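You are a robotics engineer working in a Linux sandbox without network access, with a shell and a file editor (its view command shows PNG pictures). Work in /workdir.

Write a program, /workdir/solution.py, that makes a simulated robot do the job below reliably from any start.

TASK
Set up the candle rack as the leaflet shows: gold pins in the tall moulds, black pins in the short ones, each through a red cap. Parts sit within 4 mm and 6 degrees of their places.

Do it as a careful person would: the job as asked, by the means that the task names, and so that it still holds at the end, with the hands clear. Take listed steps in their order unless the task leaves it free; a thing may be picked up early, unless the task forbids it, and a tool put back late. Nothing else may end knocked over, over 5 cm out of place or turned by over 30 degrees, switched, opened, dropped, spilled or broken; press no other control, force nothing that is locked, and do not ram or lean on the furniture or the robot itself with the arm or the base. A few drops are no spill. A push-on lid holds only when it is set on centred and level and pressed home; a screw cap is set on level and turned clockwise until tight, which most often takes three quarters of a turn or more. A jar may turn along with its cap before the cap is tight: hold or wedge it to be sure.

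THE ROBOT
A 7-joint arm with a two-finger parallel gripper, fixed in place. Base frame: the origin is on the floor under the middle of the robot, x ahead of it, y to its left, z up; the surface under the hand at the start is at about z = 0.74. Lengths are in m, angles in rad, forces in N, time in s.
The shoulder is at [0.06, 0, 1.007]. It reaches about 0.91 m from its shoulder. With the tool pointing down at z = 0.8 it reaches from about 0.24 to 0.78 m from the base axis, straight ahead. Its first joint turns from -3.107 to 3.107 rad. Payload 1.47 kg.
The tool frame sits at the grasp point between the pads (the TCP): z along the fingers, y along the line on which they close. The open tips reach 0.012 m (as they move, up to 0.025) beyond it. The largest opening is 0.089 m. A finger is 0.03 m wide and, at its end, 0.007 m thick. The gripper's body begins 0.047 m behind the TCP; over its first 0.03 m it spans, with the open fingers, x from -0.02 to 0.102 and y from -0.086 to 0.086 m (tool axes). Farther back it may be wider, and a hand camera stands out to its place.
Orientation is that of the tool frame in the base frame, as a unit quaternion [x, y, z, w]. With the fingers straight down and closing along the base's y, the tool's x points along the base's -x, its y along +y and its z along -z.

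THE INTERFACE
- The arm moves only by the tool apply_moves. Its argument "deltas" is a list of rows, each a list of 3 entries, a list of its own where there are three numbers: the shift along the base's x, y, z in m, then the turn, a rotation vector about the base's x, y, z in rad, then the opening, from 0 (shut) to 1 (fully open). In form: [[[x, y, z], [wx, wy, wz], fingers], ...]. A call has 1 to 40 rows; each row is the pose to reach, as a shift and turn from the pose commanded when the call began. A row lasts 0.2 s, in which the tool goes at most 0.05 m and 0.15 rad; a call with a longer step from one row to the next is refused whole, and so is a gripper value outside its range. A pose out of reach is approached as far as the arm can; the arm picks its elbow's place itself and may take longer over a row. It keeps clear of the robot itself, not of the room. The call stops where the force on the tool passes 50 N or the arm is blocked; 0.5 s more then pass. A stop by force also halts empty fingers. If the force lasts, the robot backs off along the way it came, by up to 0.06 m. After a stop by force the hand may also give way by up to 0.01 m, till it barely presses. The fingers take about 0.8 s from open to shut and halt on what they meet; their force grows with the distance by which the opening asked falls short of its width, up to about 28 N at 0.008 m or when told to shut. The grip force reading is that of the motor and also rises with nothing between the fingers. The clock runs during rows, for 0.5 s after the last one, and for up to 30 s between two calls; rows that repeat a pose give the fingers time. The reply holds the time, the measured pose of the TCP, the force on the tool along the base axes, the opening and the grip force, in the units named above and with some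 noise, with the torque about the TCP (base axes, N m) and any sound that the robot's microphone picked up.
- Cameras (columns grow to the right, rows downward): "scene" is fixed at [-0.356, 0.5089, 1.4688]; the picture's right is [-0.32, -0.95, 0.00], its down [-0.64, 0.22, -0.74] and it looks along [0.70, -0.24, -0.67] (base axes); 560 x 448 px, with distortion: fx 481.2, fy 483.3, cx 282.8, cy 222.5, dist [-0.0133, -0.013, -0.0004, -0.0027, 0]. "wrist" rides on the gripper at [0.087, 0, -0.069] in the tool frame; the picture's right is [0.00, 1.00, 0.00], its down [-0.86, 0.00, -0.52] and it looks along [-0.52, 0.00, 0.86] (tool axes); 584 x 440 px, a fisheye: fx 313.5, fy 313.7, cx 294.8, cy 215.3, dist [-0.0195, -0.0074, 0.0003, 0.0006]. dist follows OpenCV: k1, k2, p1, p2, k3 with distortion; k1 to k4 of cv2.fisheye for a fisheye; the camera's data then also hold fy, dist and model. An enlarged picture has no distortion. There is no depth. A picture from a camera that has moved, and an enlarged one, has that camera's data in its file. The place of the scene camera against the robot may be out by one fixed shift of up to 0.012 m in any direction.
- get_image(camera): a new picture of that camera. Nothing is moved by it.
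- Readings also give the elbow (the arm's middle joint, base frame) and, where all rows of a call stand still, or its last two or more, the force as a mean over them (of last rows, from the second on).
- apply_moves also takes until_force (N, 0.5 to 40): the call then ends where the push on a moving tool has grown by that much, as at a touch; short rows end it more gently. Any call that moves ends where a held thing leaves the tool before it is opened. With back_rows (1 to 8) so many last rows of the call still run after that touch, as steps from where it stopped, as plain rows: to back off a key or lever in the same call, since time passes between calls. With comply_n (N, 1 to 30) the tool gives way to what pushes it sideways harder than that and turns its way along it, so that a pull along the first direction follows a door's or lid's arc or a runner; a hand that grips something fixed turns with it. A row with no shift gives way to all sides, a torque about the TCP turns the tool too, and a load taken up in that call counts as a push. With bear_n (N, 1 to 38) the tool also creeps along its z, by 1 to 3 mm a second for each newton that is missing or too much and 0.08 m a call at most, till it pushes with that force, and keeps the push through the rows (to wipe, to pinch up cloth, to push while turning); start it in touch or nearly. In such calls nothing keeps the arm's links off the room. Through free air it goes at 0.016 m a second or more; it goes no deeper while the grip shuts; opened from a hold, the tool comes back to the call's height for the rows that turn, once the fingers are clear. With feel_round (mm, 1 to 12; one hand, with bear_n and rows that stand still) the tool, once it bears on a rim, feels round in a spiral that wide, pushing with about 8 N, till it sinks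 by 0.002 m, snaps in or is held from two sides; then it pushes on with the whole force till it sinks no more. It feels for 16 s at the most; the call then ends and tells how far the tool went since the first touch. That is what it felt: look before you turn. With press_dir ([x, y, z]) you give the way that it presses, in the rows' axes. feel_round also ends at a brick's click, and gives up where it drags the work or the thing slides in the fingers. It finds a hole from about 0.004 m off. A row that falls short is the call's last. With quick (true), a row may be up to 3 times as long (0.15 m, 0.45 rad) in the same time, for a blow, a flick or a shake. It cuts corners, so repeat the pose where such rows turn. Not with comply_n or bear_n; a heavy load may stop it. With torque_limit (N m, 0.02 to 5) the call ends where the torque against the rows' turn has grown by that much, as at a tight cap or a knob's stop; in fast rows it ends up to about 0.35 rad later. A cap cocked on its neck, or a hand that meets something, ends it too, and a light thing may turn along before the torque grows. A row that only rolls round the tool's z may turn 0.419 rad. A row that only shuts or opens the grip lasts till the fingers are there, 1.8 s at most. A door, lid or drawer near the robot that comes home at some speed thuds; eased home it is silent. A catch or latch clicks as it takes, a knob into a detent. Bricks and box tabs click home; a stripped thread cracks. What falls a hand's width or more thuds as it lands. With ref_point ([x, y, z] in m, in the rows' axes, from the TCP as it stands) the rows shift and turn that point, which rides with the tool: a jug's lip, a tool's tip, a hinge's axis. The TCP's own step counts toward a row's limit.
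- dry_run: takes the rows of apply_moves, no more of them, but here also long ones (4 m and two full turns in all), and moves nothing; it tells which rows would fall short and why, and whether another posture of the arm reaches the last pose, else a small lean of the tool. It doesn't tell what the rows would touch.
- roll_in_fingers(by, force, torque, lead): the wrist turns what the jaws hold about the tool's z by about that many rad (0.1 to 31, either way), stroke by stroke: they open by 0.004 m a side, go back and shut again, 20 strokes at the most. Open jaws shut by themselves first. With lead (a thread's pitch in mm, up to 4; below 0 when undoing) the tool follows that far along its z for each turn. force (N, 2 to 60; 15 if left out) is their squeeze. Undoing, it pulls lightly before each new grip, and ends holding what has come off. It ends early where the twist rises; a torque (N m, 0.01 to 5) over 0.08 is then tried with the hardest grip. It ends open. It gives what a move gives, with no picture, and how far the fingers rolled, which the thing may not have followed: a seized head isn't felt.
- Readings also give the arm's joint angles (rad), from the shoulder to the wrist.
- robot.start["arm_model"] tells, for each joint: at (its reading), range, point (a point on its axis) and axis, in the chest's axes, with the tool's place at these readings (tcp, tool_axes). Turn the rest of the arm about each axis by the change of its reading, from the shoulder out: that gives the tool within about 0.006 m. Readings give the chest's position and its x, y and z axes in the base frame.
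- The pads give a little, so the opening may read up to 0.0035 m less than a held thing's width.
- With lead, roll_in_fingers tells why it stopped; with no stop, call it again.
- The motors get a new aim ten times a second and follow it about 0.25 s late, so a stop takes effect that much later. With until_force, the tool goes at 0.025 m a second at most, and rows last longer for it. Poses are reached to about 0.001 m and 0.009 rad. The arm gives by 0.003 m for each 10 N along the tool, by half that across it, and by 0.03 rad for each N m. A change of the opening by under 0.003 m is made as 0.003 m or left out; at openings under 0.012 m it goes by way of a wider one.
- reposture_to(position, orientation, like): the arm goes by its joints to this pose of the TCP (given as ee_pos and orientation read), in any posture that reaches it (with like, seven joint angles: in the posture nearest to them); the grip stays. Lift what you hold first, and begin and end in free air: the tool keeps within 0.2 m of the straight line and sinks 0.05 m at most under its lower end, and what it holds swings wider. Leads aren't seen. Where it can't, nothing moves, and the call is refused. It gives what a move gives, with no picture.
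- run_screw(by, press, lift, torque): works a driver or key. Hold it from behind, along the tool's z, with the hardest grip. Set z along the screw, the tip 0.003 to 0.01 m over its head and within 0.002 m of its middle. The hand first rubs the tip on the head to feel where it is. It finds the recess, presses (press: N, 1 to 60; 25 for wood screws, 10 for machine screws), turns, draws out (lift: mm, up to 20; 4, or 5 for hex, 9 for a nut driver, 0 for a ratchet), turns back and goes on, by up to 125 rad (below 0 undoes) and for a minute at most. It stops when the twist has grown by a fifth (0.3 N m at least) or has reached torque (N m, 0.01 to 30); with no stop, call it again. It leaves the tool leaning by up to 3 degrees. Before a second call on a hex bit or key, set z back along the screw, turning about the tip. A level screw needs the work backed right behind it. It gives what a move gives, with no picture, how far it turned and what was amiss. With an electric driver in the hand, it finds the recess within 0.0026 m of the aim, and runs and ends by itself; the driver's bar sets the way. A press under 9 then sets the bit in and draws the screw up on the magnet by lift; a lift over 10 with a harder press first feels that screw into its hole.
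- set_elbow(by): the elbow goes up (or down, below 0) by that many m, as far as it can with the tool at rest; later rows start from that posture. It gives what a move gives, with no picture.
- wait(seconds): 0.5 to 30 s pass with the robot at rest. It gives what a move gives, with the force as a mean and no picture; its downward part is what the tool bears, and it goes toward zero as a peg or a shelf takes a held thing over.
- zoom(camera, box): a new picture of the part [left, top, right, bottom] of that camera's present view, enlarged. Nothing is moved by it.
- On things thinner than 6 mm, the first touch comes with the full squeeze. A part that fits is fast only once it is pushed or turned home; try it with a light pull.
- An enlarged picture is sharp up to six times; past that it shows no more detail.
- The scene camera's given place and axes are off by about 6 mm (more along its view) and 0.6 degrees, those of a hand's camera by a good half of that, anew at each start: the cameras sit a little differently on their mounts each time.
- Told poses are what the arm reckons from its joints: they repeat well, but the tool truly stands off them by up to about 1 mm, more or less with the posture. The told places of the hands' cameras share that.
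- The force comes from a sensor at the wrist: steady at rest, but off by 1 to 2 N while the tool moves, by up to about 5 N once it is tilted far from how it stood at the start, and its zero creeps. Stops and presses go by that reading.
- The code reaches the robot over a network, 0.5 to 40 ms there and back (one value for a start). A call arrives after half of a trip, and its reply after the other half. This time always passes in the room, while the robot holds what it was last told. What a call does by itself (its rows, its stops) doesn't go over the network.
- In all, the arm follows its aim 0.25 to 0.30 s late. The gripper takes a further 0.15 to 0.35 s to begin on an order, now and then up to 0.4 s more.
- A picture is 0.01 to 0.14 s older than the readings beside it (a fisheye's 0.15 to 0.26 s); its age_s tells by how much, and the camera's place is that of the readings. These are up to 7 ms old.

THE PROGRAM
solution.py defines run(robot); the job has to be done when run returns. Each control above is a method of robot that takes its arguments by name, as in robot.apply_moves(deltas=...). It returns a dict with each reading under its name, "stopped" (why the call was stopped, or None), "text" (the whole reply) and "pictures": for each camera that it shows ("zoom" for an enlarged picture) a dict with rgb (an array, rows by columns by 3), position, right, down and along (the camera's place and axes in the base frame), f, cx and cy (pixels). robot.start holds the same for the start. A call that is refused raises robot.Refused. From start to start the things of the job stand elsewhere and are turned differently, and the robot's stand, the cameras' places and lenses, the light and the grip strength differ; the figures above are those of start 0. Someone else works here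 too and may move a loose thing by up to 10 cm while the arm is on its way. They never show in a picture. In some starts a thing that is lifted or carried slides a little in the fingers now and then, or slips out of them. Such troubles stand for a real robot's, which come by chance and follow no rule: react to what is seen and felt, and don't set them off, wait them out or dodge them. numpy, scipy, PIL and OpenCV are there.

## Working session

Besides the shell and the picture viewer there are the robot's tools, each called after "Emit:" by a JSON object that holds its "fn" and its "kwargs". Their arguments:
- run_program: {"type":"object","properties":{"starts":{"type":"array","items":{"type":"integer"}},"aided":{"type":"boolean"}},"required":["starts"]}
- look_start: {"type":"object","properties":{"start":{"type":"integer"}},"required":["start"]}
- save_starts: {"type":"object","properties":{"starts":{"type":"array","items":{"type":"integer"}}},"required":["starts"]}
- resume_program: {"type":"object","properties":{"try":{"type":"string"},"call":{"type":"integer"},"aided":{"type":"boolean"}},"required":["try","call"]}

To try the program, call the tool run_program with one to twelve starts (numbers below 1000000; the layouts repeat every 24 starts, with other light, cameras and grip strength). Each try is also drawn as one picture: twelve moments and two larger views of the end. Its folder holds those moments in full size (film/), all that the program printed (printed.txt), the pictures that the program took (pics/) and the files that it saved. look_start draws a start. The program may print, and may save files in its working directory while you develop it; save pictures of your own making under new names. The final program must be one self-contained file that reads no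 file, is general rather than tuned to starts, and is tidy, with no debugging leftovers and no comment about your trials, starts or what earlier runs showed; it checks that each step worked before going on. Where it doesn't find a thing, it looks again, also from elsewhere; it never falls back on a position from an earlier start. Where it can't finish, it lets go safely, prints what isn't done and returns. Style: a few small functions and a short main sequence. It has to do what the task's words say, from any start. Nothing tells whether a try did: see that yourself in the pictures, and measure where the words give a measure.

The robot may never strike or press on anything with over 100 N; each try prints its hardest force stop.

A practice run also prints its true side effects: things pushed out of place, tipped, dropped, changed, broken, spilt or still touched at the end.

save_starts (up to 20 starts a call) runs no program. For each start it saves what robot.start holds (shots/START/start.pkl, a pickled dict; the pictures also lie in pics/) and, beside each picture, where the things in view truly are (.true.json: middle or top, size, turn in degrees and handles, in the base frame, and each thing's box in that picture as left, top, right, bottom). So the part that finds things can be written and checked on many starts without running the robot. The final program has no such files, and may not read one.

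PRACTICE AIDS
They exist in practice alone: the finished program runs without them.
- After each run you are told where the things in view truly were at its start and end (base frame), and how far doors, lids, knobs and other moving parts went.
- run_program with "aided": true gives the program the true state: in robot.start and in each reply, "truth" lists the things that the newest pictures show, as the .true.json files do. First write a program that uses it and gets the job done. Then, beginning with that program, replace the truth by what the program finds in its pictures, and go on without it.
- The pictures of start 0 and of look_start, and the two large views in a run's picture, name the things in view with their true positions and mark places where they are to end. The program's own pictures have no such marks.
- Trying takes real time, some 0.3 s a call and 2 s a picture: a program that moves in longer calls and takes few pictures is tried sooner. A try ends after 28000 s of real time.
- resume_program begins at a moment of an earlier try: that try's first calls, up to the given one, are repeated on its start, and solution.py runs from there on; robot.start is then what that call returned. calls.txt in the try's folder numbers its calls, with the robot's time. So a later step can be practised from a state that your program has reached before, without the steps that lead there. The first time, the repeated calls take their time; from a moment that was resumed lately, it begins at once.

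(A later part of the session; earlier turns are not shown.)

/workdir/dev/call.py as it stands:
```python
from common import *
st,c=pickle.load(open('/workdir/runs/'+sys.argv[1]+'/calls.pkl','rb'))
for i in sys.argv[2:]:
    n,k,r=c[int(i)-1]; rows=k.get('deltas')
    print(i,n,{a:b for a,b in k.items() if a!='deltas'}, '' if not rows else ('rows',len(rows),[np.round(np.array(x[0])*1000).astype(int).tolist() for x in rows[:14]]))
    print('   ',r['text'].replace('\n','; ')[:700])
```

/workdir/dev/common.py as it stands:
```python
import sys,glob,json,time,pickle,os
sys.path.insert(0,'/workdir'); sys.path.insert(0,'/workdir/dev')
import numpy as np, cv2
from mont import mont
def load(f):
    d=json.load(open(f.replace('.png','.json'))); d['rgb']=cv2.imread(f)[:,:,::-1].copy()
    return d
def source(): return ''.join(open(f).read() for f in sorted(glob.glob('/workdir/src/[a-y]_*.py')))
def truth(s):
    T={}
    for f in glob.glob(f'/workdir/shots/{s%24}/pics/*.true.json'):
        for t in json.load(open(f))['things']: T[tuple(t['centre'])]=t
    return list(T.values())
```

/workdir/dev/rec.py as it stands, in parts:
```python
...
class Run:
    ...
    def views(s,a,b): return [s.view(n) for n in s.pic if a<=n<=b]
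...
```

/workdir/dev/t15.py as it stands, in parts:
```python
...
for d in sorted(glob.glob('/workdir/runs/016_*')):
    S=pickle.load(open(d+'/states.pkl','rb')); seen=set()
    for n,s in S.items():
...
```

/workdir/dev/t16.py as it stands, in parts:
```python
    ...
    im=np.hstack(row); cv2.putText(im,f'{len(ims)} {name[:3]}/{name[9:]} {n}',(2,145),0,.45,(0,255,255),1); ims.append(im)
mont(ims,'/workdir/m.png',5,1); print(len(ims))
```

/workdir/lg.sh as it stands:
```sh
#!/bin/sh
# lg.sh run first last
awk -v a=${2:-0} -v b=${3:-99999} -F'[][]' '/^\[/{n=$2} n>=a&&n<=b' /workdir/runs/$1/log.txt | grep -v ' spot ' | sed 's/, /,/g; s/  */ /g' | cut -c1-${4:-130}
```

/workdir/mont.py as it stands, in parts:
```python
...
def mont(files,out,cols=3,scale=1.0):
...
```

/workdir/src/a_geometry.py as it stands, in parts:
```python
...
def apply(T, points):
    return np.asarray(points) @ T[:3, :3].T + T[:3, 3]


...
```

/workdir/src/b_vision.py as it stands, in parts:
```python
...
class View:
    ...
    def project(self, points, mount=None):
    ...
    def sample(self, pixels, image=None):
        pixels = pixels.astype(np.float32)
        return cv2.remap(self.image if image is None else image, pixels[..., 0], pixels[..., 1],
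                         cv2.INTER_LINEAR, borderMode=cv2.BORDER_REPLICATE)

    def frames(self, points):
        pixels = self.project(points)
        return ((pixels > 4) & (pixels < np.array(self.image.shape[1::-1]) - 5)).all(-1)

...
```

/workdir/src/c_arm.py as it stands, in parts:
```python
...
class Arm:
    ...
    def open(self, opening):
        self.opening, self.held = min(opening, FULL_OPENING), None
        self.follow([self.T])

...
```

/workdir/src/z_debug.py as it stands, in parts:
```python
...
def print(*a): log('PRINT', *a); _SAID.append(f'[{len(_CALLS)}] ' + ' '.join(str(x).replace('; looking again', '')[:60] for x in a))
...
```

Emit:
{"fn": "run_program", "kwargs": {"starts": [24,25,26,27,28,29,30,32,33,34,35,55]}}

```text
start 24: the program ran to its end; ended at 950 s after 389 calls; force stops 0; side effects: none; picture: runs/018_start24/film.png
truly, at the start (base frame, m): candle rack middle [0.506, 0.293, 0.775], turned -45.0 degrees; hole plate middle [0.356, 0.171, 0.758], turned -31.0 degrees; tall candle mould middle [0.205, 0.489, 0.795], turned -135.0 degrees; long wick pin middle [0.663, 0.207, 0.805], turned -157.0 degrees; centring cap middle [0.114, 0.483, 0.746], turned -147.0 degrees; tall candle mould middle [0.65, 0.384, 0.795], turned -141.0 degrees; long wick pin middle [0.697, 0.322, 0.805], turned 81.0 degrees; centring cap middle [0.157, 0.637, 0.746], turned -41.0 degrees; tall candle mould middle [0.328, 0.486, 0.795], turned -162.0 degrees; long wick pin middle [0.668, -0.034, 0.805], turned -139.0 degrees; centring cap middle [0.244, 0.326, 0.746], turned -32.0 degrees; short candle mould middle [0.505, 0.492, 0.776], turned -160.0 degrees; short wick pin middle [0.531, 0.029, 0.786], turned -147.0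 degrees; centring cap middle [0.585, -0.113, 0.746], turned 111.0 degrees; short candle mould middle [0.438, 0.529, 0.776], turned -65.0 degrees; short wick pin middle [0.494, -0.04, 0.786], turned -10.0 degrees
truly, at the end (base frame, m): candle rack middle [0.506, 0.293, 0.775], turned -45.0 degrees; hole plate middle [0.506, 0.294, 0.799], turned -45.0 degrees; tall candle mould middle [0.481, 0.373, 0.82], turned -166.0 degrees; long wick pin middle [0.533, 0.32, 0.834], turned -142.0 degrees; centring cap middle [0.533, 0.32, 0.872], turned 108.0 degrees; tall candle mould middle [0.585, 0.267, 0.82], turned -156.0 degrees; long wick pin middle [0.586, 0.267, 0.834], turned 81.0 degrees; centring cap middle [0.482, 0.268, 0.834], turned -116.0 degrees; tall candle mould middle [0.533, 0.319, 0.82], turned 138.0 degrees; long wick pin middle [0.482, 0.374, 0.834], turned -95.0 degrees; centring cap middle [0.481, 0.373, 0.872], turned -92.0 degrees; short candle mould middle [0.532, 0.215, 0.801], turned -175.0 degrees; short wick pin middle [0.481, 0.268, 0.815], turned -118.0 degrees; centring cap middle [0.586, 0.266, 0.872], turned 111.0 degrees; short candle mould middle [0.481, 0.268, 0.801], turned -50.0 degrees; short wick pin middle [0.429, 0.321, 0.815], turned 35.0 degrees
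0 said; last [] calls 389 real 764

start 25: the program ran to its end; ended at 1050 s after 438 calls; force stops 0; side effects: none; picture: runs/018_start25/film.png
truly, at the start (base frame, m): candle rack middle [0.579, 0.32, 0.775], turned 140.0 degrees; hole plate middle [0.379, 0.171, 0.758], turned -44.0 degrees; tall candle mould middle [0.407, 0.458, 0.795], turned -113.0 degrees; long wick pin middle [0.506, 0.028, 0.805], turned 79.0 degrees; centring cap middle [0.042, 0.48, 0.746], turned -72.0 degrees; tall candle mould middle [0.397, 0.62, 0.795], turned -113.0 degrees; long wick pin middle [0.738, 0.015, 0.805], turned -103.0 degrees; centring cap middle [0.191, 0.418, 0.746], turned 125.0 degrees; tall candle mould middle [0.186, 0.574, 0.795], turned 98.0 degrees; long wick pin middle [0.757, 0.084, 0.805], turned 144.0 degrees; centring cap middle [0.134, 0.357, 0.746], turned -39.0 degrees; short candle mould middle [0.458, 0.54, 0.776], turned 29.0 degrees; short wick pin middle [0.516, 0.197, 0.786], turned -108.0 degrees; centring cap middle [0.63, -0.042, 0.746], turned -43.0 degrees; short candle mould middle [0.245, 0.632, 0.776], turned 83.0 degrees; short wick pin middle [0.817, -0.068, 0.786], turned 129.0 degrees
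truly, at the end (base frame, m): candle rack middle [0.579, 0.32, 0.775], turned 140.0 degrees; hole plate middle [0.579, 0.32, 0.799], turned -40.0 degrees; tall candle mould middle [0.547, 0.396, 0.82], turned -138.0 degrees; long wick pin middle [0.548, 0.396, 0.834], turned 114.0 degrees; centring cap middle [0.66, 0.301, 0.872], turned -172.0 degrees; tall candle mould middle [0.659, 0.301, 0.82], turned -168.0 degrees; long wick pin middle [0.602, 0.349, 0.834], turned -68.0 degrees; centring cap middle [0.602, 0.348, 0.872], turned 40.0 degrees; tall candle mould middle [0.602, 0.348, 0.82], turned 28.0 degrees; long wick pin middle [0.66, 0.301, 0.834], turned 163.0 degrees; centring cap middle [0.547, 0.396, 0.872], turned -112.0 degrees; short candle mould middle [0.611, 0.244, 0.801], turned -12.0 degrees; short wick pin middle [0.557, 0.292, 0.815], turned -104.0 degrees; centring cap middle [0.556, 0.292, 0.834], turned -38.0 degrees; short candle mould middle [0.556, 0.292, 0.801], turned 46.0 degrees; short wick pin middle [0.612, 0.244, 0.815], turned 149.0 degrees
1 said; last ['[201] the gold pin slipped out of the fingers'] calls 438 real 817

start 26: the program ran to its end; ended at 986 s after 407 calls; force stops 0; side effects: none; picture: runs/018_start26/film.png
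truly, at the start (base frame, m): candle rack middle [0.502, 0.353, 0.775], turned -46.0 degrees; hole plate middle [0.358, 0.231, 0.758], turned -52.0 degrees; tall candle mould middle [0.322, 0.664, 0.795], turned 7.0 degrees; long wick pin middle [0.623, 0.149, 0.805], turned 66.0 degrees; centring cap middle [0.206, 0.452, 0.746], turned -54.0 degrees; tall candle mould middle [0.345, 0.467, 0.795], turned -55.0 degrees; long wick pin middle [0.799, 0.159, 0.805], turned -21.0 degrees; centring cap middle [0.089, 0.669, 0.746], turned 58.0 degrees; tall candle mould middle [0.251, 0.389, 0.795], turned 150.0 degrees; long wick pin middle [0.824, 0.252, 0.805], turned -36.0 degrees; centring cap middle [0.137, 0.519, 0.746], turned 61.0 degrees; short candle mould middle [0.204, 0.577, 0.776], turned 124.0 degrees; short wick pin middle [0.594, 0.42, 0.786], turned -72.0 degrees; centring cap middle [0.803, 0.036, 0.746], turned 116.0 degrees; short candle mould middle [0.202, 0.694, 0.776], turned -163.0 degrees; short wick pin middle [0.727, 0.252, 0.786], turned 89.0 degrees
truly, at the end (base frame, m): candle rack middle [0.502, 0.353, 0.775], turned -46.0 degrees; hole plate middle [0.502, 0.352, 0.799], turned -46.0 degrees; tall candle mould middle [0.581, 0.324, 0.82], turned -69.0 degrees; long wick pin middle [0.479, 0.432, 0.834], turned 95.0 degrees; centring cap middle [0.53, 0.378, 0.872], turned -144.0 degrees; tall candle mould middle [0.529, 0.378, 0.82], turned -116.0 degrees; long wick pin middle [0.53, 0.378, 0.834], turned 8.0 degrees; centring cap middle [0.476, 0.326, 0.834], turned -33.0 degrees; tall candle mould middle [0.479, 0.432, 0.82], turned 134.0 degrees; long wick pin middle [0.582, 0.324, 0.834], turned -22.0 degrees; centring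 cap middle [0.581, 0.324, 0.872], turned -30.0 degrees; short candle mould middle [0.425, 0.38, 0.801], turned 94.0 degrees; short wick pin middle [0.476, 0.327, 0.815], turned -74.0 degrees; centring cap middle [0.527, 0.273, 0.834], turned 115.0 degrees; short candle mould middle [0.527, 0.273, 0.801], turned 151.0 degrees; short wick pin middle [0.527, 0.273, 0.815], turned 103.0 degrees
0 said; last [] calls 407 real 780

start 27: the program ran to its end; ended at 993 s after 407 calls; force stops 0; side effects: none; picture: runs/018_start27/film.png
truly, at the start (base frame, m): candle rack middle [0.471, 0.018, 0.775], turned -99.0 degrees; hole plate middle [0.279, 0.072, 0.758], turned -85.0 degrees; tall candle mould middle [0.636, 0.29, 0.795], turned -172.0 degrees; long wick pin middle [0.463, -0.213, 0.805], turned 51.0 degrees; centring cap middle [0.282, 0.46, 0.746], turned 168.0 degrees; tall candle mould middle [0.535, 0.343, 0.795], turned 157.0 degrees; long wick pin middle [0.359, -0.259, 0.805], turned 143.0 degrees; centring cap middle [0.498, 0.248, 0.746], turned -94.0 degrees; tall candle mould middle [0.463, 0.469, 0.795], turned 112.0 degrees; long wick pin middle [0.555, -0.289, 0.805], turned 151.0 degrees; centring cap middle [0.37, 0.529, 0.746], turned -138.0 degrees; short candle mould middle [0.3, 0.357, 0.776], turned 148.0 degrees; short wick pin middle [0.583, -0.368, 0.786], turned -66.0 degrees; centring cap middle [0.254, -0.269, 0.746], turned -146.0 degrees; short candle mould middle [0.271, 0.538, 0.776], turned 25.0 degrees; short wick pin middle [0.275, -0.146, 0.786], turned -168.0 degrees
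truly, at the end (base frame, m): candle rack middle [0.471, 0.018, 0.775], turned -99.0 degrees; hole plate middle [0.471, 0.018, 0.799], turned -99.0 degrees; tall candle mould middle [0.496, -0.06, 0.82], turned -166.0 degrees; long wick pin middle [0.509, 0.011, 0.834], turned 87.0 degrees; centring cap middle [0.436, 0.024, 0.834], turned 143.0 degrees; tall candle mould middle [0.519, 0.085, 0.82], turned 132.0 degrees; long wick pin middle [0.52, 0.085, 0.834], turned -167.0 degrees; centring cap middle [0.447, 0.098, 0.834], turned -103.0 degrees; tall candle mould middle [0.509, 0.012, 0.82], turned 103.0 degrees; long wick pin middle [0.497, -0.06, 0.834], turned 172.0 degrees; centring cap middle [0.423, -0.048, 0.834], turned 115.0 degrees; short candle mould middle [0.436, 0.024, 0.801], turned 93.0 degrees; short wick pin middle [0.423, -0.049, 0.815], turned -45.0 degrees; centring cap middle [0.519, 0.085, 0.872], turned -50.0 degrees; short candle mould middle [0.423, -0.049, 0.801], turned -59.0 degrees; short wick pin middle [0.447, 0.097, 0.815], turned -117.0 degrees
0 said; last [] calls 407 real 796

start 28: the program ran to its end; ended at 1299 s after 498 calls; force stops 0; side effects: none; picture: runs/018_start28/film.png
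truly, at the start (base frame, m): candle rack middle [0.56, 0.045, 0.775], turned -93.0 degrees; hole plate middle [0.379, 0.075, 0.758], turned -92.0 degrees; tall candle mould middle [0.67, 0.271, 0.795], turned 25.0 degrees; long wick pin middle [0.687, -0.349, 0.805], turned 34.0 degrees; centring cap middle [0.362, 0.282, 0.746], turned 139.0 degrees; tall candle mould middle [0.694, 0.154, 0.795], turned 105.0 degrees; long wick pin middle [0.5, -0.234, 0.805], turned -55.0 degrees; centring cap middle [0.463, 0.249, 0.746], turned -179.0 degrees; tall candle mould middle [0.344, 0.526, 0.795], turned 142.0 degrees; long wick pin middle [0.331, -0.111, 0.805], turned -65.0 degrees; centring cap middle [0.374, 0.386, 0.746], turned 75.0 degrees; short candle mould middle [0.584, 0.256, 0.776], turned 136.0 degrees; short wick pin middle [0.704, -0.195, 0.786], turned 158.0 degrees; centring cap middle [0.326, -0.199, 0.746], turned 4.0 degrees; short candle mould middle [0.525, 0.436, 0.776], turned 154.0 degrees; short wick pin middle [0.6, -0.17, 0.786], turned -165.0 degrees
truly, at the end (base frame, m): candle rack middle [0.56, 0.045, 0.775], turned -93.0 degrees; hole plate middle [0.561, 0.044, 0.799], turned -93.0 degrees; tall candle mould middle [0.594, -0.031, 0.82], turned -64.0 degrees; long wick pin middle [0.594, -0.032, 0.834], turned 53.0 degrees; centring cap middle [0.594, -0.031, 0.872], turned 151.0 degrees; tall candle mould middle [0.598, 0.043, 0.82], turned 132.0 degrees; long wick pin middle [0.598, 0.043, 0.834], turned -14.0 degrees; centring cap middle [0.525, 0.046, 0.834], turned 163.0 degrees; tall candle mould middle [0.603, 0.116, 0.82], turned 93.0 degrees; long wick pin middle [0.603, 0.116, 0.834], turned -39.0 degrees; centring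 cap middle [0.52, -0.028, 0.834], turned -18.0 degrees; short candle mould middle [0.529, 0.12, 0.801], turned 117.0 degrees; short wick pin middle [0.521, -0.028, 0.815], turned 171.0 degrees; centring cap middle [0.602, 0.116, 0.872], turned 76.0 degrees; short candle mould middle [0.526, 0.046, 0.801], turned 120.0 degrees; short wick pin middle [0.525, 0.046, 0.815], turned -134.0 degrees
3 said; last ['[300] the gold pin slipped out of the fingers'] calls 498 real 973

start 29: the program ran to its end; ended at 1099 s after 428 calls; force stops 0; side effects: none; picture: runs/018_start29/film.png
truly, at the start (base frame, m): candle rack middle [0.555, -0.221, 0.775], turned -119.0 degrees; hole plate middle [0.333, -0.208, 0.758], turned -92.0 degrees; tall candle mould middle [0.42, -0.025, 0.795], turned -163.0 degrees; long wick pin middle [0.39, -0.494, 0.805], turned -54.0 degrees; centring cap middle [0.612, 0.016, 0.746], turned 156.0 degrees; tall candle mould middle [0.451, 0.199, 0.795], turned 16.0 degrees; long wick pin middle [0.379, -0.408, 0.805], turned 32.0 degrees; centring cap middle [0.519, 0.029, 0.746], turned -19.0 degrees; tall candle mould middle [0.587, 0.193, 0.795], turned -71.0 degrees; long wick pin middle [0.544, -0.556, 0.805], turned -128.0 degrees; centring cap middle [0.293, 0.186, 0.746], turned 25.0 degrees; short candle mould middle [0.304, 0.045, 0.776], turned 139.0 degrees; short wick pin middle [0.365, -0.612, 0.786], turned 123.0 degrees; centring cap middle [0.444, -0.678, 0.746], turned 113.0 degrees; short candle mould middle [0.652, 0.105, 0.776], turned 64.0 degrees; short wick pin middle [0.633, -0.425, 0.786], turned -60.0 degrees
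truly, at the end (base frame, m): candle rack middle [0.555, -0.221, 0.775], turned -119.0 degrees; hole plate middle [0.556, -0.221, 0.799], turned 61.0 degrees; tall candle mould middle [0.624, -0.174, 0.82], turned -176.0 degrees; long wick pin middle [0.59, -0.238, 0.834], turned -23.0 degrees; centring cap middle [0.561, -0.138, 0.834], turned 142.0 degrees; tall candle mould middle [0.589, -0.237, 0.82], turned 4.0 degrees; long wick pin middle [0.625, -0.174, 0.834], turned 64.0 degrees; centring cap middle [0.589, -0.237, 0.872], turned 13.0 degrees; tall candle mould middle [0.553, -0.305, 0.82], turned -159.0 degrees; long wick pin middle [0.553, -0.305, 0.834], turned -112.0 degrees; centring cap middle [0.625, -0.174, 0.872], turned -4.0 degrees; short candle mould middle [0.561, -0.138, 0.801], turned 111.0 degrees; centring cap middle [0.488, -0.269, 0.834], turned 100.0 degrees; short candle mould middle [0.489, -0.269, 0.801], turned 22.0 degrees; short wick pin middle [0.524, -0.204, 0.815], turned -58.0 degrees; centring cap middle [0.524, -0.203, 0.834], turned -67.0 degrees
1 said; last ['[357] the fingers did not get the cap'] calls 428 real 853

start 30: the program ran to its end; ended at 1008 s after 407 calls; force stops 0; side effects: none; picture: runs/018_start30/film.png
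truly, at the start (base frame, m): candle rack middle [0.51, 0.018, 0.775], turned -90.0 degrees; hole plate middle [0.311, 0.005, 0.758], turned -90.0 degrees; tall candle mould middle [0.641, 0.146, 0.795], turned 80.0 degrees; long wick pin middle [0.559, -0.164, 0.805], turned 159.0 degrees; centring cap middle [0.454, 0.506, 0.746], turned 173.0 degrees; tall candle mould middle [0.464, 0.342, 0.795], turned -114.0 degrees; long wick pin middle [0.631, -0.064, 0.805], turned -72.0 degrees; centring cap middle [0.404, 0.208, 0.746], turned -86.0 degrees; tall candle mould middle [0.539, 0.46, 0.795], turned 11.0 degrees; long wick pin middle [0.4, -0.406, 0.805], turned 171.0 degrees; centring cap middle [0.312, 0.187, 0.746], turned -175.0 degrees; short candle mould middle [0.325, 0.283, 0.776], turned 69.0 degrees; short wick pin middle [0.522, -0.349, 0.786], turned -129.0 degrees; centring cap middle [0.398, -0.314, 0.746], turned -176.0 degrees; short candle mould middle [0.555, 0.359, 0.776], turned 76.0 degrees; short wick pin middle [0.337, -0.208, 0.786], turned 124.0 degrees
truly, at the end (base frame, m): candle rack middle [0.51, 0.018, 0.775], turned -90.0 degrees; hole plate middle [0.511, 0.019, 0.799], turned -90.0 degrees; tall candle mould middle [0.548, 0.019, 0.82], turned 109.0 degrees; long wick pin middle [0.549, 0.092, 0.834], turned -172.0 degrees; centring cap middle [0.475, 0.02, 0.834], turned 128.0 degrees; tall candle mould middle [0.548, 0.092, 0.82], turned -144.0 degrees; long wick pin middle [0.548, -0.056, 0.834], turned -83.0 degrees; centring cap middle [0.548, 0.019, 0.872], turned -86.0 degrees; tall candle mould middle [0.548, -0.056, 0.82], turned -79.0 degrees; long wick pin middle [0.549, 0.02, 0.834], turned -144.0 degrees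; centring cap middle [0.548, 0.092, 0.872], turned -160.0 degrees; short candle mould middle [0.475, 0.094, 0.801], turned 38.0 degrees; short wick pin middle [0.475, -0.055, 0.815], turned -99.0 degrees; centring cap middle [0.475, 0.094, 0.834], turned -101.0 degrees; short candle mould middle [0.475, -0.055, 0.801], turned 46.0 degrees; centring cap middle [0.474, -0.055, 0.834], turned -85.0 degrees
1 said; last ['[215] the gold pin slipped out of the fingers'] calls 407 real 796

start 32: the program ran to its end; ended at 1060 s after 453 calls; force stops 0; side effects: none; picture: runs/018_start32/film.png
truly, at the start (base frame, m): candle rack middle [0.506, 0.293, 0.775], turned -45.0 degrees; hole plate middle [0.429, 0.144, 0.758], turned -44.0 degrees; tall candle mould middle [0.267, 0.402, 0.795], turned 145.0 degrees; long wick pin middle [0.618, 0.129, 0.805], turned -55.0 degrees; centring cap middle [0.176, 0.65, 0.746], turned 11.0 degrees; tall candle mould middle [0.383, 0.563, 0.795], turned 82.0 degrees; long wick pin middle [0.754, 0.177, 0.805], turned 90.0 degrees; centring cap middle [0.127, 0.369, 0.746], turned -134.0 degrees; tall candle mould middle [0.237, 0.31, 0.795], turned 79.0 degrees; long wick pin middle [0.739, -0.002, 0.805], turned -30.0 degrees; centring cap middle [0.106, 0.483, 0.746], turned 127.0 degrees; short candle mould middle [0.351, 0.388, 0.776], turned 130.0 degrees; short wick pin middle [0.714, -0.089, 0.786], turned 132.0 degrees; centring cap middle [0.577, 0.41, 0.746], turned 49.0 degrees; short candle mould middle [-0.004, 0.42, 0.776], turned -69.0 degrees; short wick pin middle [0.579, -0.102, 0.786], turned 93.0 degrees
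truly, at the end (base frame, m): candle rack middle [0.506, 0.293, 0.775], turned -45.0 degrees; hole plate middle [0.507, 0.293, 0.799], turned -45.0 degrees; tall candle mould middle [0.533, 0.319, 0.82], turned 85.0 degrees; long wick pin middle [0.482, 0.372, 0.834], turned -26.0 degrees; centring cap middle [0.533, 0.215, 0.834], turned -64.0 degrees; tall candle mould middle [0.586, 0.267, 0.82], turned 22.0 degrees; long wick pin middle [0.586, 0.266, 0.834], turned 104.0 degrees; centring cap middle [0.482, 0.372, 0.872], turned 150.0 degrees; tall candle mould middle [0.482, 0.372, 0.82], turned 64.0 degrees; long wick pin middle [0.533, 0.319, 0.834], turned 0.0 degrees; centring cap middle [0.534, 0.319, 0.872], turned 22.0 degrees; short candle mould middle [0.482, 0.267, 0.801], turned 55.0 degrees; short wick pin middle [0.482, 0.268, 0.815], turned 177.0 degrees; centring cap middle [0.482, 0.267, 0.834], turned 19.0 degrees; short candle mould middle [0.428, 0.319, 0.801], turned -128.0 degrees; short wick pin middle [0.428, 0.319, 0.815], turned 151.0 degrees
0 said; last [] calls 453 real 802

start 33: the program ran to its end; ended at 1189 s after 483 calls; force stops 0; side effects: none; picture: runs/018_start33/film.png
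truly, at the start (base frame, m): candle rack middle [0.456, -0.139, 0.775], turned -92.0 degrees; hole plate middle [0.279, -0.086, 0.758], turned -94.0 degrees; tall candle mould middle [0.606, 0.134, 0.795], turned 118.0 degrees; long wick pin middle [0.214, -0.378, 0.805], turned 16.0 degrees; centring cap middle [0.386, 0.117, 0.746], turned 160.0 degrees; tall candle mould middle [0.474, 0.165, 0.795], turned 46.0 degrees; long wick pin middle [0.435, -0.546, 0.805], turned 5.0 degrees; centring cap middle [0.361, 0.343, 0.746], turned -174.0 degrees; tall candle mould middle [0.526, 0.247, 0.795], turned -27.0 degrees; long wick pin middle [0.43, -0.377, 0.805], turned 3.0 degrees; centring cap middle [0.257, 0.23, 0.746], turned 39.0 degrees; short candle mould middle [0.224, 0.347, 0.776], turned -65.0 degrees; short wick pin middle [0.448, -0.432, 0.786], turned -96.0 degrees; centring cap middle [0.323, -0.322, 0.746], turned -141.0 degrees; short candle mould middle [0.501, 0.077, 0.776], turned 55.0 degrees; short wick pin middle [0.26, -0.62, 0.786], turned 164.0 degrees
truly, at the end (base frame, m): candle rack middle [0.456, -0.139, 0.775], turned -92.0 degrees; hole plate middle [0.457, -0.139, 0.799], turned -92.0 degrees; tall candle mould middle [0.494, -0.14, 0.82], turned 55.0 degrees; long wick pin middle [0.497, -0.067, 0.834], turned 92.0 degrees; centring cap middle [0.495, -0.14, 0.872], turned 82.0 degrees; tall candle mould middle [0.491, -0.215, 0.82], turned 37.0 degrees; long wick pin middle [0.492, -0.215, 0.834], turned 32.0 degrees; centring cap middle [0.423, -0.063, 0.834], turned 108.0 degrees; tall candle mould middle [0.497, -0.066, 0.82], turned -60.0 degrees; long wick pin middle [0.495, -0.141, 0.834], turned 31.0 degrees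; centring cap middle [0.497, -0.066, 0.872], turned -54.0 degrees; short candle mould middle [0.421, -0.137, 0.801], turned -142.0 degrees; centring cap middle [0.492, -0.215, 0.872], turned -129.0 degrees; short candle mould middle [0.417, -0.212, 0.801], turned 7.0 degrees; short wick pin middle [0.417, -0.212, 0.815], turned -153.0 degrees; centring cap middle [0.418, -0.212, 0.834], turned -72.0 degrees
1 said; last ['[90] the tall mould slipped out of the fingers'] calls 483 real 889

start 34: the program ran to its end; ended at 1101 s after 450 calls; force stops 0; side effects: none; picture: runs/018_start34/film.png
truly, at the start (base frame, m): candle rack middle [0.515, 0.334, 0.775], turned -46.0 degrees; hole plate middle [0.383, 0.194, 0.758], turned -36.0 degrees; tall candle mould middle [0.11, 0.329, 0.795], turned 179.0 degrees; long wick pin middle [0.701, 0.208, 0.805], turned 0.0 degrees; centring cap middle [0.255, 0.5, 0.746], turned 85.0 degrees; tall candle mould middle [0.021, 0.442, 0.795], turned -176.0 degrees; long wick pin middle [0.581, 0.109, 0.805], turned 10.0 degrees; centring cap middle [0.352, 0.465, 0.746], turned 36.0 degrees; tall candle mould middle [0.182, 0.374, 0.795], turned 117.0 degrees; long wick pin middle [0.707, -0.019, 0.805], turned 156.0 degrees; centring cap middle [0.209, 0.6, 0.746], turned 104.0 degrees; short candle mould middle [0.2, 0.27, 0.776], turned -56.0 degrees; short wick pin middle [0.673, -0.106, 0.786], turned -44.0 degrees; centring cap middle [0.742, -0.138, 0.746], turned -33.0 degrees; short candle mould middle [0.297, 0.374, 0.776], turned 124.0 degrees; short wick pin middle [0.839, -0.022, 0.786], turned -112.0 degrees
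truly, at the end (base frame, m): candle rack middle [0.515, 0.334, 0.775], turned -46.0 degrees; hole plate middle [0.516, 0.334, 0.799], turned -46.0 degrees; tall candle mould middle [0.491, 0.413, 0.82], turned 148.0 degrees; long wick pin middle [0.594, 0.306, 0.834], turned 14.0 degrees; centring cap middle [0.492, 0.413, 0.872], turned 99.0 degrees; tall candle mould middle [0.594, 0.306, 0.82], turned 93.0 degrees; long wick pin middle [0.492, 0.414, 0.834], turned 38.0 degrees; centring cap middle [0.543, 0.359, 0.872], turned -70.0 degrees; tall candle mould middle [0.543, 0.359, 0.82], turned 41.0 degrees; long wick pin middle [0.542, 0.36, 0.834], turned -160.0 degrees; centring cap middle [0.593, 0.306, 0.872], turned 13.0 degrees; short candle mould middle [0.438, 0.361, 0.801], turned -56.0 degrees; short wick pin middle [0.489, 0.308, 0.815], turned -1.0 degrees; centring cap middle [0.488, 0.308, 0.834], turned -19.0 degrees; short candle mould middle [0.488, 0.308, 0.801], turned 93.0 degrees; short wick pin middle [0.541, 0.255, 0.815], turned -83.0 degrees
1 said; last ['[111] the short mould is not where it was'] calls 450 real 870

start 35: the program ran to its end; ended at 1006 s after 409 calls; force stops 0; side effects: none; picture: runs/018_start35/film.png
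truly, at the start (base frame, m): candle rack middle [0.503, 0.361, 0.775], turned -62.0 degrees; hole plate middle [0.317, 0.238, 0.758], turned -47.0 degrees; tall candle mould middle [0.385, 0.552, 0.795], turned -134.0 degrees; long wick pin middle [0.612, -0.044, 0.805], turned -52.0 degrees; centring cap middle [0.295, 0.462, 0.746], turned 95.0 degrees; tall candle mould middle [0.242, 0.404, 0.795], turned 39.0 degrees; long wick pin middle [0.683, 0.025, 0.805], turned -127.0 degrees; centring cap middle [-0.012, 0.551, 0.746], turned 131.0 degrees; tall candle mould middle [0.107, 0.413, 0.795], turned 166.0 degrees; long wick pin middle [0.705, 0.105, 0.805], turned -122.0 degrees; centring cap middle [0.268, 0.623, 0.746], turned -79.0 degrees; short candle mould middle [0.218, 0.523, 0.776], turned -42.0 degrees; short wick pin middle [0.5, -0.028, 0.786], turned -180.0 degrees; centring cap middle [0.721, -0.047, 0.746], turned 145.0 degrees; short candle mould middle [0.145, 0.343, 0.776], turned 168.0 degrees; short wick pin middle [0.518, 0.125, 0.786], turned 119.0 degrees
truly, at the end (base frame, m): candle rack middle [0.503, 0.361, 0.775], turned -62.0 degrees; hole plate middle [0.503, 0.361, 0.799], turned 118.0 degrees; tall candle mould middle [0.572, 0.314, 0.82], turned -121.0 degrees; long wick pin middle [0.502, 0.444, 0.834], turned -8.0 degrees; centring cap middle [0.502, 0.444, 0.872], turned 109.0 degrees; tall candle mould middle [0.537, 0.38, 0.82], turned 53.0 degrees; long wick pin middle [0.537, 0.379, 0.834], turned -83.0 degrees; centring cap middle [0.537, 0.38, 0.872], turned 130.0 degrees; tall candle mould middle [0.502, 0.443, 0.82], turned 122.0 degrees; long wick pin middle [0.573, 0.314, 0.834], turned -110.0 degrees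; centring cap middle [0.472, 0.344, 0.834], turned -81.0 degrees; short candle mould middle [0.472, 0.344, 0.801], turned -80.0 degrees; short wick pin middle [0.438, 0.409, 0.815], turned -136.0 degrees; centring cap middle [0.507, 0.279, 0.834], turned 129.0 degrees; short candle mould middle [0.437, 0.409, 0.801], turned 140.0 degrees; short wick pin middle [0.472, 0.345, 0.815], turned 148.0 degrees
1 said; last ['[213] the gold pin slipped out of the fingers'] calls 409 real 807

start 55: the program ran to its end; ended at 983 s after 409 calls; force stops 0; side effects: none; picture: runs/018_start55/film.png
truly, at the start (base frame, m): candle rack middle [0.581, 0.012, 0.775], turned 88.0 degrees; hole plate middle [0.381, -0.04, 0.758], turned -90.0 degrees; tall candle mould middle [0.497, 0.187, 0.795], turned -74.0 degrees; long wick pin middle [0.588, -0.447, 0.805], turned -19.0 degrees; centring cap middle [0.402, 0.237, 0.746], turned -122.0 degrees; tall candle mould middle [0.401, 0.146, 0.795], turned -167.0 degrees; long wick pin middle [0.411, -0.227, 0.805], turned -37.0 degrees; centring cap middle [0.541, 0.266, 0.746], turned 101.0 degrees; tall candle mould middle [0.613, 0.199, 0.795], turned -13.0 degrees; long wick pin middle [0.701, -0.155, 0.805], turned -28.0 degrees; centring cap middle [0.414, 0.34, 0.746], turned 175.0 degrees; short candle mould middle [0.608, 0.347, 0.776], turned 33.0 degrees; short wick pin middle [0.405, -0.526, 0.786], turned -133.0 degrees; centring cap middle [0.304, -0.236, 0.746], turned 129.0 degrees; short candle mould middle [0.515, 0.376, 0.776], turned 33.0 degrees; short wick pin middle [0.4, -0.308, 0.786], turned 55.0 degrees
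truly, at the end (base frame, m): candle rack middle [0.581, 0.012, 0.775], turned 88.0 degrees; hole plate middle [0.582, 0.012, 0.799], turned 88.0 degrees; tall candle mould middle [0.62, 0.012, 0.82], turned -61.0 degrees; long wick pin middle [0.618, -0.064, 0.834], turned 24.0 degrees; centring cap middle [0.62, 0.012, 0.872], turned -94.0 degrees; tall candle mould middle [0.623, 0.084, 0.82], turned 176.0 degrees; long wick pin middle [0.624, 0.085, 0.834], turned 7.0 degrees; centring cap middle [0.545, 0.015, 0.834], turned 114.0 degrees; tall candle mould middle [0.617, -0.064, 0.82], turned -75.0 degrees; long wick pin middle [0.621, 0.012, 0.834], turned -15.0 degrees; centring cap middle [0.617, -0.063, 0.872], turned 68.0 degrees; short candle mould middle [0.545, 0.014, 0.801], turned 2.0 degrees; short wick pin middle [0.544, -0.061, 0.815], turned -76.0 degrees; centring cap middle [0.623, 0.084, 0.872], turned -143.0 degrees; short candle mould middle [0.548, 0.088, 0.801], turned 1.0 degrees; short wick pin middle [0.549, 0.088, 0.815], turned 113.0 degrees
0 said; last [] calls 409 real 802
```

```bash
cd /workdir; ls runs/018_start28 runs/018_start28/film; ls runs/018_start28/pics | tail -4; cat runs/018_start28/printed.txt; for s in 25 28 29 30 33 34 35; do echo == $s; ./lg.sh 018_start$s 0 9999 150 | grep -E 'PRINT|held.* to |ROOM|surveyed|identify|recover|is_seated.*q0.[0-5]' ; done
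```

```text
runs/018_start28:
calls.pkl
calls.txt
film
film.png
log.txt
mount.npy
pics
printed.txt
solution.py
states.pkl

runs/018_start28/film:
00_0s.png
01_33s.png
02_104s.png
03_138s.png
04_217s.png
05_280s.png
06_397s.png
07_497s.png
08_721s.png
09_896s.png
10_1179s.png
11_1299s.png
537_zoom.json
537_zoom.png
547_zoom.json
547_zoom.png
3 said; last ['[300] the gold pin slipped out of the fingers'] calls 498 real 973
== 25
[33] surveyed; missing [] []
[201] PRINT the gold pin slipped out of the fingers
[221] surveyed; missing [] []
== 28
[32] surveyed; missing [] []
[91] PRINT the tall mould slipped out of the fingers
[113] surveyed; missing [] []
[237] PRINT the gold pin slipped out of the fingers
[268] fit L_identify gold pin q0.52 m56 d [1.3,-0.6,0.4] [-0.6,1.1,-0.0] at [723.0,-261.4,747.4] axis [0.33,0.93,-0.14] rival gold pin m-84
[268] fit L_identify gold pin q0.52 m56 d [1.3,-0.6,0.4] [-0.6,1.1,-0.0] at [723.0,-261.4,747.4] axis [0.33,0.93,-0.14] rival gold pin m-64
[268] surveyed; missing [] [('gold pin',1)]
[275] held twist -83 lean 1 w 0.004 to [687.0,-362.0] posture 1 twist 0 lean 0
[287] held twist 0 lean 48 w 0.004 to [632.0,-330.0] posture 0 twist -87 lean -48
[300] PRINT the gold pin slipped out of the fingers
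[320] surveyed; missing [] []
== 29
[35] surveyed; missing [] []
[258] held twist 6 lean 32 w 0.004 to [420.0,-429.0] posture 0 twist 5 lean 32
[357] PRINT the fingers did not get the cap
[378] surveyed; missing [] []
[403] held twist 0 lean 23 w 0.0515 to [410.0,-560.0] posture 0 twist -2 lean 23
== 30
[33] surveyed; missing [] []
[215] PRINT the gold pin slipped out of the fingers
[236] surveyed; missing [] []
== 33
[35] surveyed; missing [] []
[90] PRINT the tall mould slipped out of the fingers
[120] fit L_identify tall mould q0.58 m75 d [2.1,6.3,0.8] [6.7,-1.1,0.0] at [444.3,200.3,761.3] axis [-0.55,0.84,0.02] rival tall mould m67
[120] surveyed; missing [] [('tall mould',1)]
[168] held twist -67 lean 42 w 0.0436 to [506.0,227.0] posture 0 twist 2 lean -42
[350] fit is_seated black pin q0.59 d [-0.2,-0.3,0.0] [0.0,0.0,0.0] at [419.1,-138.2,815.9]
== 34
[33] surveyed; missing [] []
[111] PRINT the short mould is not where it was
[131] surveyed; missing [] []
[293] held twist 1 lean 24 w 0.0039 to [660.0,-21.0] posture 0 twist 2 lean 24
[425] held twist -6 lean 23 w 0.0521 to [716.0,69.0] posture 0 twist -6 lean 23
== 35
[32] surveyed; missing [] []
[213] PRINT the gold pin slipped out of the fingers
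[234] surveyed; missing [] []
```

View /workdir/runs/018_start28/film.png

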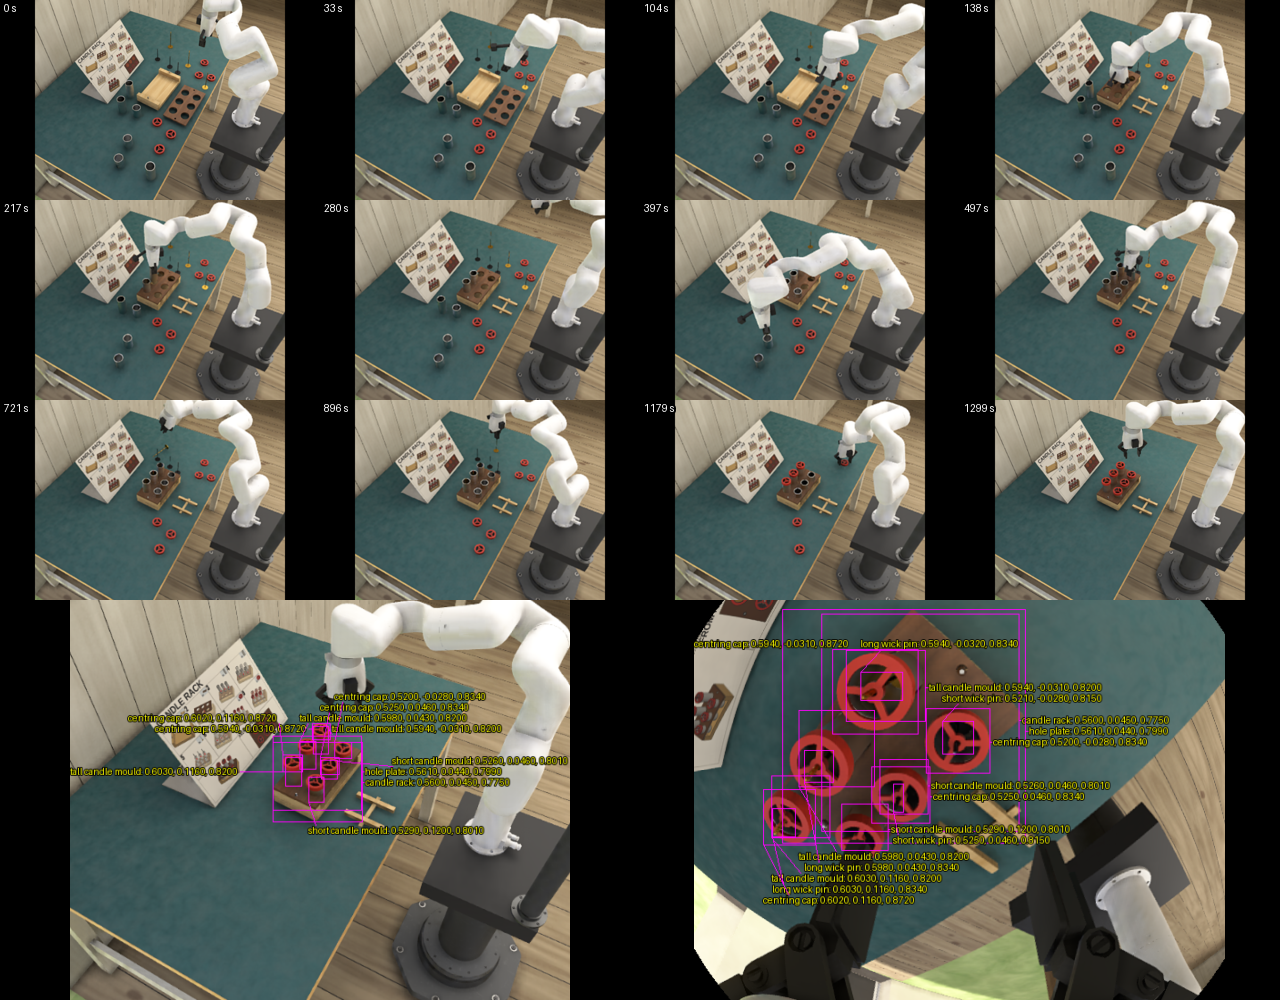

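Emit:
{"fn": "look_start", "kwargs": {"start": 25}}

```text
t: 0.0
ee_pos: [0.3669, 0.1358, 1.0751]
orientation: [0.0, 1.0, -0.001, -0.001]
force: [0.0, 0.0, 0.0]
wrist_torque: [0.0, 0.0, 0.0]
width: 0.089
finger_force: 0.0
joint angles: [1.183, -0.599, -0.557, 2.175, -0.304, 1.497, -2.41]
elbow: [0.0372, -0.129, 1.274]
chest position: [0.0001, 0.0, 1.0069]
chest axes: [[1.0, -0.0002, 0.0], [0.0002, 1.0, 0.0], [0.0, 0.0, 1.0]]
pictures: runs/019_start25/pics/000_scene.png, runs/019_start25/pics/000_wrist.png
```

```bash
cd /workdir; ./lg.sh 018_start29 345 360 170; ls shots; ls shots/1/pics; python3 -c "
import json,glob
for f in glob.glob('shots/1/pics/*scene*.true.json'):
    d=json.load(open(f)); print(d.keys()); print(d['things'][:3])
"
```

```text
[345] fit L_measure_grip cap q0.79 m78 d [-0.1,-0.1,-0.0] [0.0,0.3,-0.0] at [560.2,-137.6,911.3] 
[345] fit measure_grip cap q0.83 d [-0.1,-0.1,-0.0] [0.0,0.3,-0.0] at [560.3,-137.6,911.3]
[345] fit eye_seat short mould q0.89 d [-0.1,0.2,0.2] [0.0,0.0,0.0] at [560.8,-137.7,801.3]
[346] bring 1 calls err [-0.24,0.3,0.31] [-0.2,0.0,0.0]
[347] lower 38.2 hit moved [0.4,0.0,-34.0] F [1.0,0.3,0.2] w 0.0521
[350] fit is_seated cap q0.95 d [0.4,-0.1,0.1] [0.0,0.0,0.0] at [561.2,-137.9,834.9]
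[350] PICK cap at [449.6,-570.1,747.3] r 0.691
[354] fit L_eye_part cap q0.83 m87 d [1.0,-0.4,-0.6] [0.0,0.0,0.0] at [449.8,-571.2,746.7] rival cap m-2
[355] bring 1 calls err [-0.19,0.44,0.29] [0.0,0.3,0.3]
[356] lower 14.2 free moved [0.3,0.6,-13.6] F [1.1,0.5,-0.2] w 0.066
[357] PRINT the fingers did not get the cap
[359] SURVEY
0
1
10
11
2
3
4
5
6
7
8
9
000_scene.json
000_scene.png
000_scene.true.json
000_wrist.json
000_wrist.png
000_wrist.true.json
dict_keys(['time_s', 'things'])
[{'name': 'candle rack', 'centre': [0.579, 0.32, 0.775], 'size': [0.256, 0.144, 0.071], 'yaw': 140.0, 'tilt': 0, 'foot_top_z': [0.74, 0.811], 'box': [187, 130, 274, 222]}, {'name': 'hole plate', 'centre': [0.379, 0.171, 0.758], 'size': [0.256, 0.14, 0.009], 'yaw': -44.0, 'tilt': 0, 'foot_top_z': [0.754, 0.763], 'box': [279, 166, 361, 258]}, {'name': 'tall candle mould', 'centre': [0.407, 0.458, 0.795], 'size': [0.044, 0.044, 0.11], 'yaw': -113.0, 'tilt': 0, 'foot_top_z': [0.74, 0.85], 'box': [192, 208, 217, 255]}]
```

View /workdir/runs/019_start25/pics/000_scene.png

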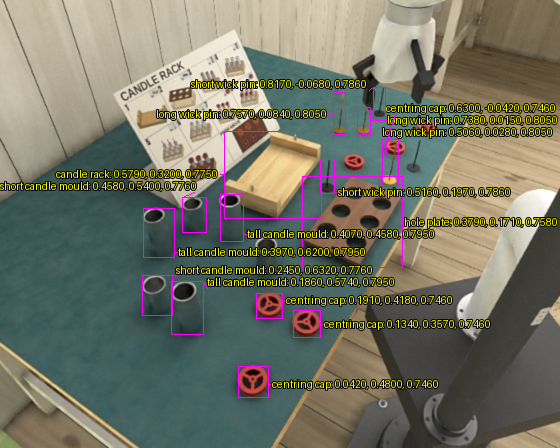

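```bash
cd /workdir/dev; python3 call.py 018_start29 356 357 358 | cut -c1-600; cat > t18.py <<'E'
from rec import *
ims=[]
for s in (24,25,27,29,33,55):
    R=Run(f'018_start{s}'); S=pickle.load(open(R.dir+'/states.pkl','rb')); st=S[min(S)]
    L=[T for k,T in st['fixed'] if k=='leaflet'][0]
    u,v=np.meshgrid(np.linspace(-.225,.225,640),np.linspace(.30,0,480))
    P=apply(L,np.stack([u,.5*v,v],-1))
    vs=R.views(1,32); vs=[x for x in vs if x.picture.get('model')=='fisheye']
    best=max(vs,key=lambda x:x.frames(P[::20,::20]).mean()-np.linalg.norm(x.eye-P[240,320]))
    im=best.sample(best.project(P),best.picture['rgb'][:,:,::-1].copy()); cv2.putText(im,str(s),(4,20),0,.7,(0,0,255),2); ims.append(im)
mont(ims,'/workdir/m.png',3,1)
E
python3 t18.py
```

```text
356 apply_moves {'until_force': 4} ('rows', 17, [[0, 0, -1], [0, 0, -2], [0, 0, -3], [0, 0, -4], [0, 0, -5], [0, 0, -6], [0, 0, -7], [0, 0, -8], [0, 0, -9], [0, 0, -9], [0, 0, -10], [0, 0, -11], [0, 0, -12], [0, 0, -13]])
    t: 914.6; ee_pos: [0.4503, -0.571, 0.7652]; orientation: [0.865, -0.502, 0.002, -0.001]; force: [1.1, 0.5, -0.2]; mean force: [1.01, 0.56, -0.26]; wrist_torque: [-0.08, 0.15, -0.01]; width: 0.066; finger_force: 0.1; joint angles: [-0.803, 1.056, -0.307, 1.044, 0.305, 1.079, -0.056]; elbow: [0.2429, -0.2121, 1.1079]; joints allow a turn about the tool's z of: [3.316, -3.316]; chest position: [-0.0, -0.0001, 1.0071]; chest axes: [[1.0, 0.0, 0.0], [0.0, 1.0, 0.0], [0.0, 0.0, 1.0]]
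357 apply_moves {} ('rows', 5, [[0, 0, 0], [0, 0, 0], [0, 0, 0], [0, 0, 0], [0, 0, 0]])
    t: 917.4; ee_pos: [0.4503, -0.571, 0.7653]; orientation: [0.865, -0.502, 0.002, -0.001]; force: [1.0, 0.6, -0.3]; mean force: [1.03, 0.58, -0.25]; wrist_torque: [-0.09, 0.14, 0.0]; width: 0.0; finger_force: 22.7; joint angles: [-0.803, 1.056, -0.307, 1.044, 0.305, 1.079, -0.056]; elbow: [0.2429, -0.2121, 1.1079]; joints allow a turn about the tool's z of: [3.316, -3.316]; chest position: [-0.0, -0.0001, 1.0071]; chest axes: [[1.0, 0.0, 0.0], [0.0, 1.0, 0.0], [0.0, 0.0, 1.0]]
358 apply_moves {} ('rows', 3, [[0, 0, 0], [0, 0, 0], [0, 0, 0]])
    t: 918.9; ee_pos: [0.4503, -0.5711, 0.7653]; orientation: [0.865, -0.502, 0.002, -0.001]; force: [0.9, 0.4, -0.3]; mean force: [1.04, 0.58, -0.25]; wrist_torque: [-0.07, 0.12, 0.0]; width: 0.0119; finger_force: 0.1; joint angles: [-0.803, 1.056, -0.307, 1.044, 0.305, 1.079, -0.056]; elbow: [0.2429, -0.2121, 1.1079]; joints allow a turn about the tool's z of: [3.316, -3.316]; chest position: [-0.0, -0.0001, 1.0071]; chest axes: [[1.0, 0.0, 0.0], [0.0, 1.0, 0.0], [0.0, 0.0, 1.0]]
```

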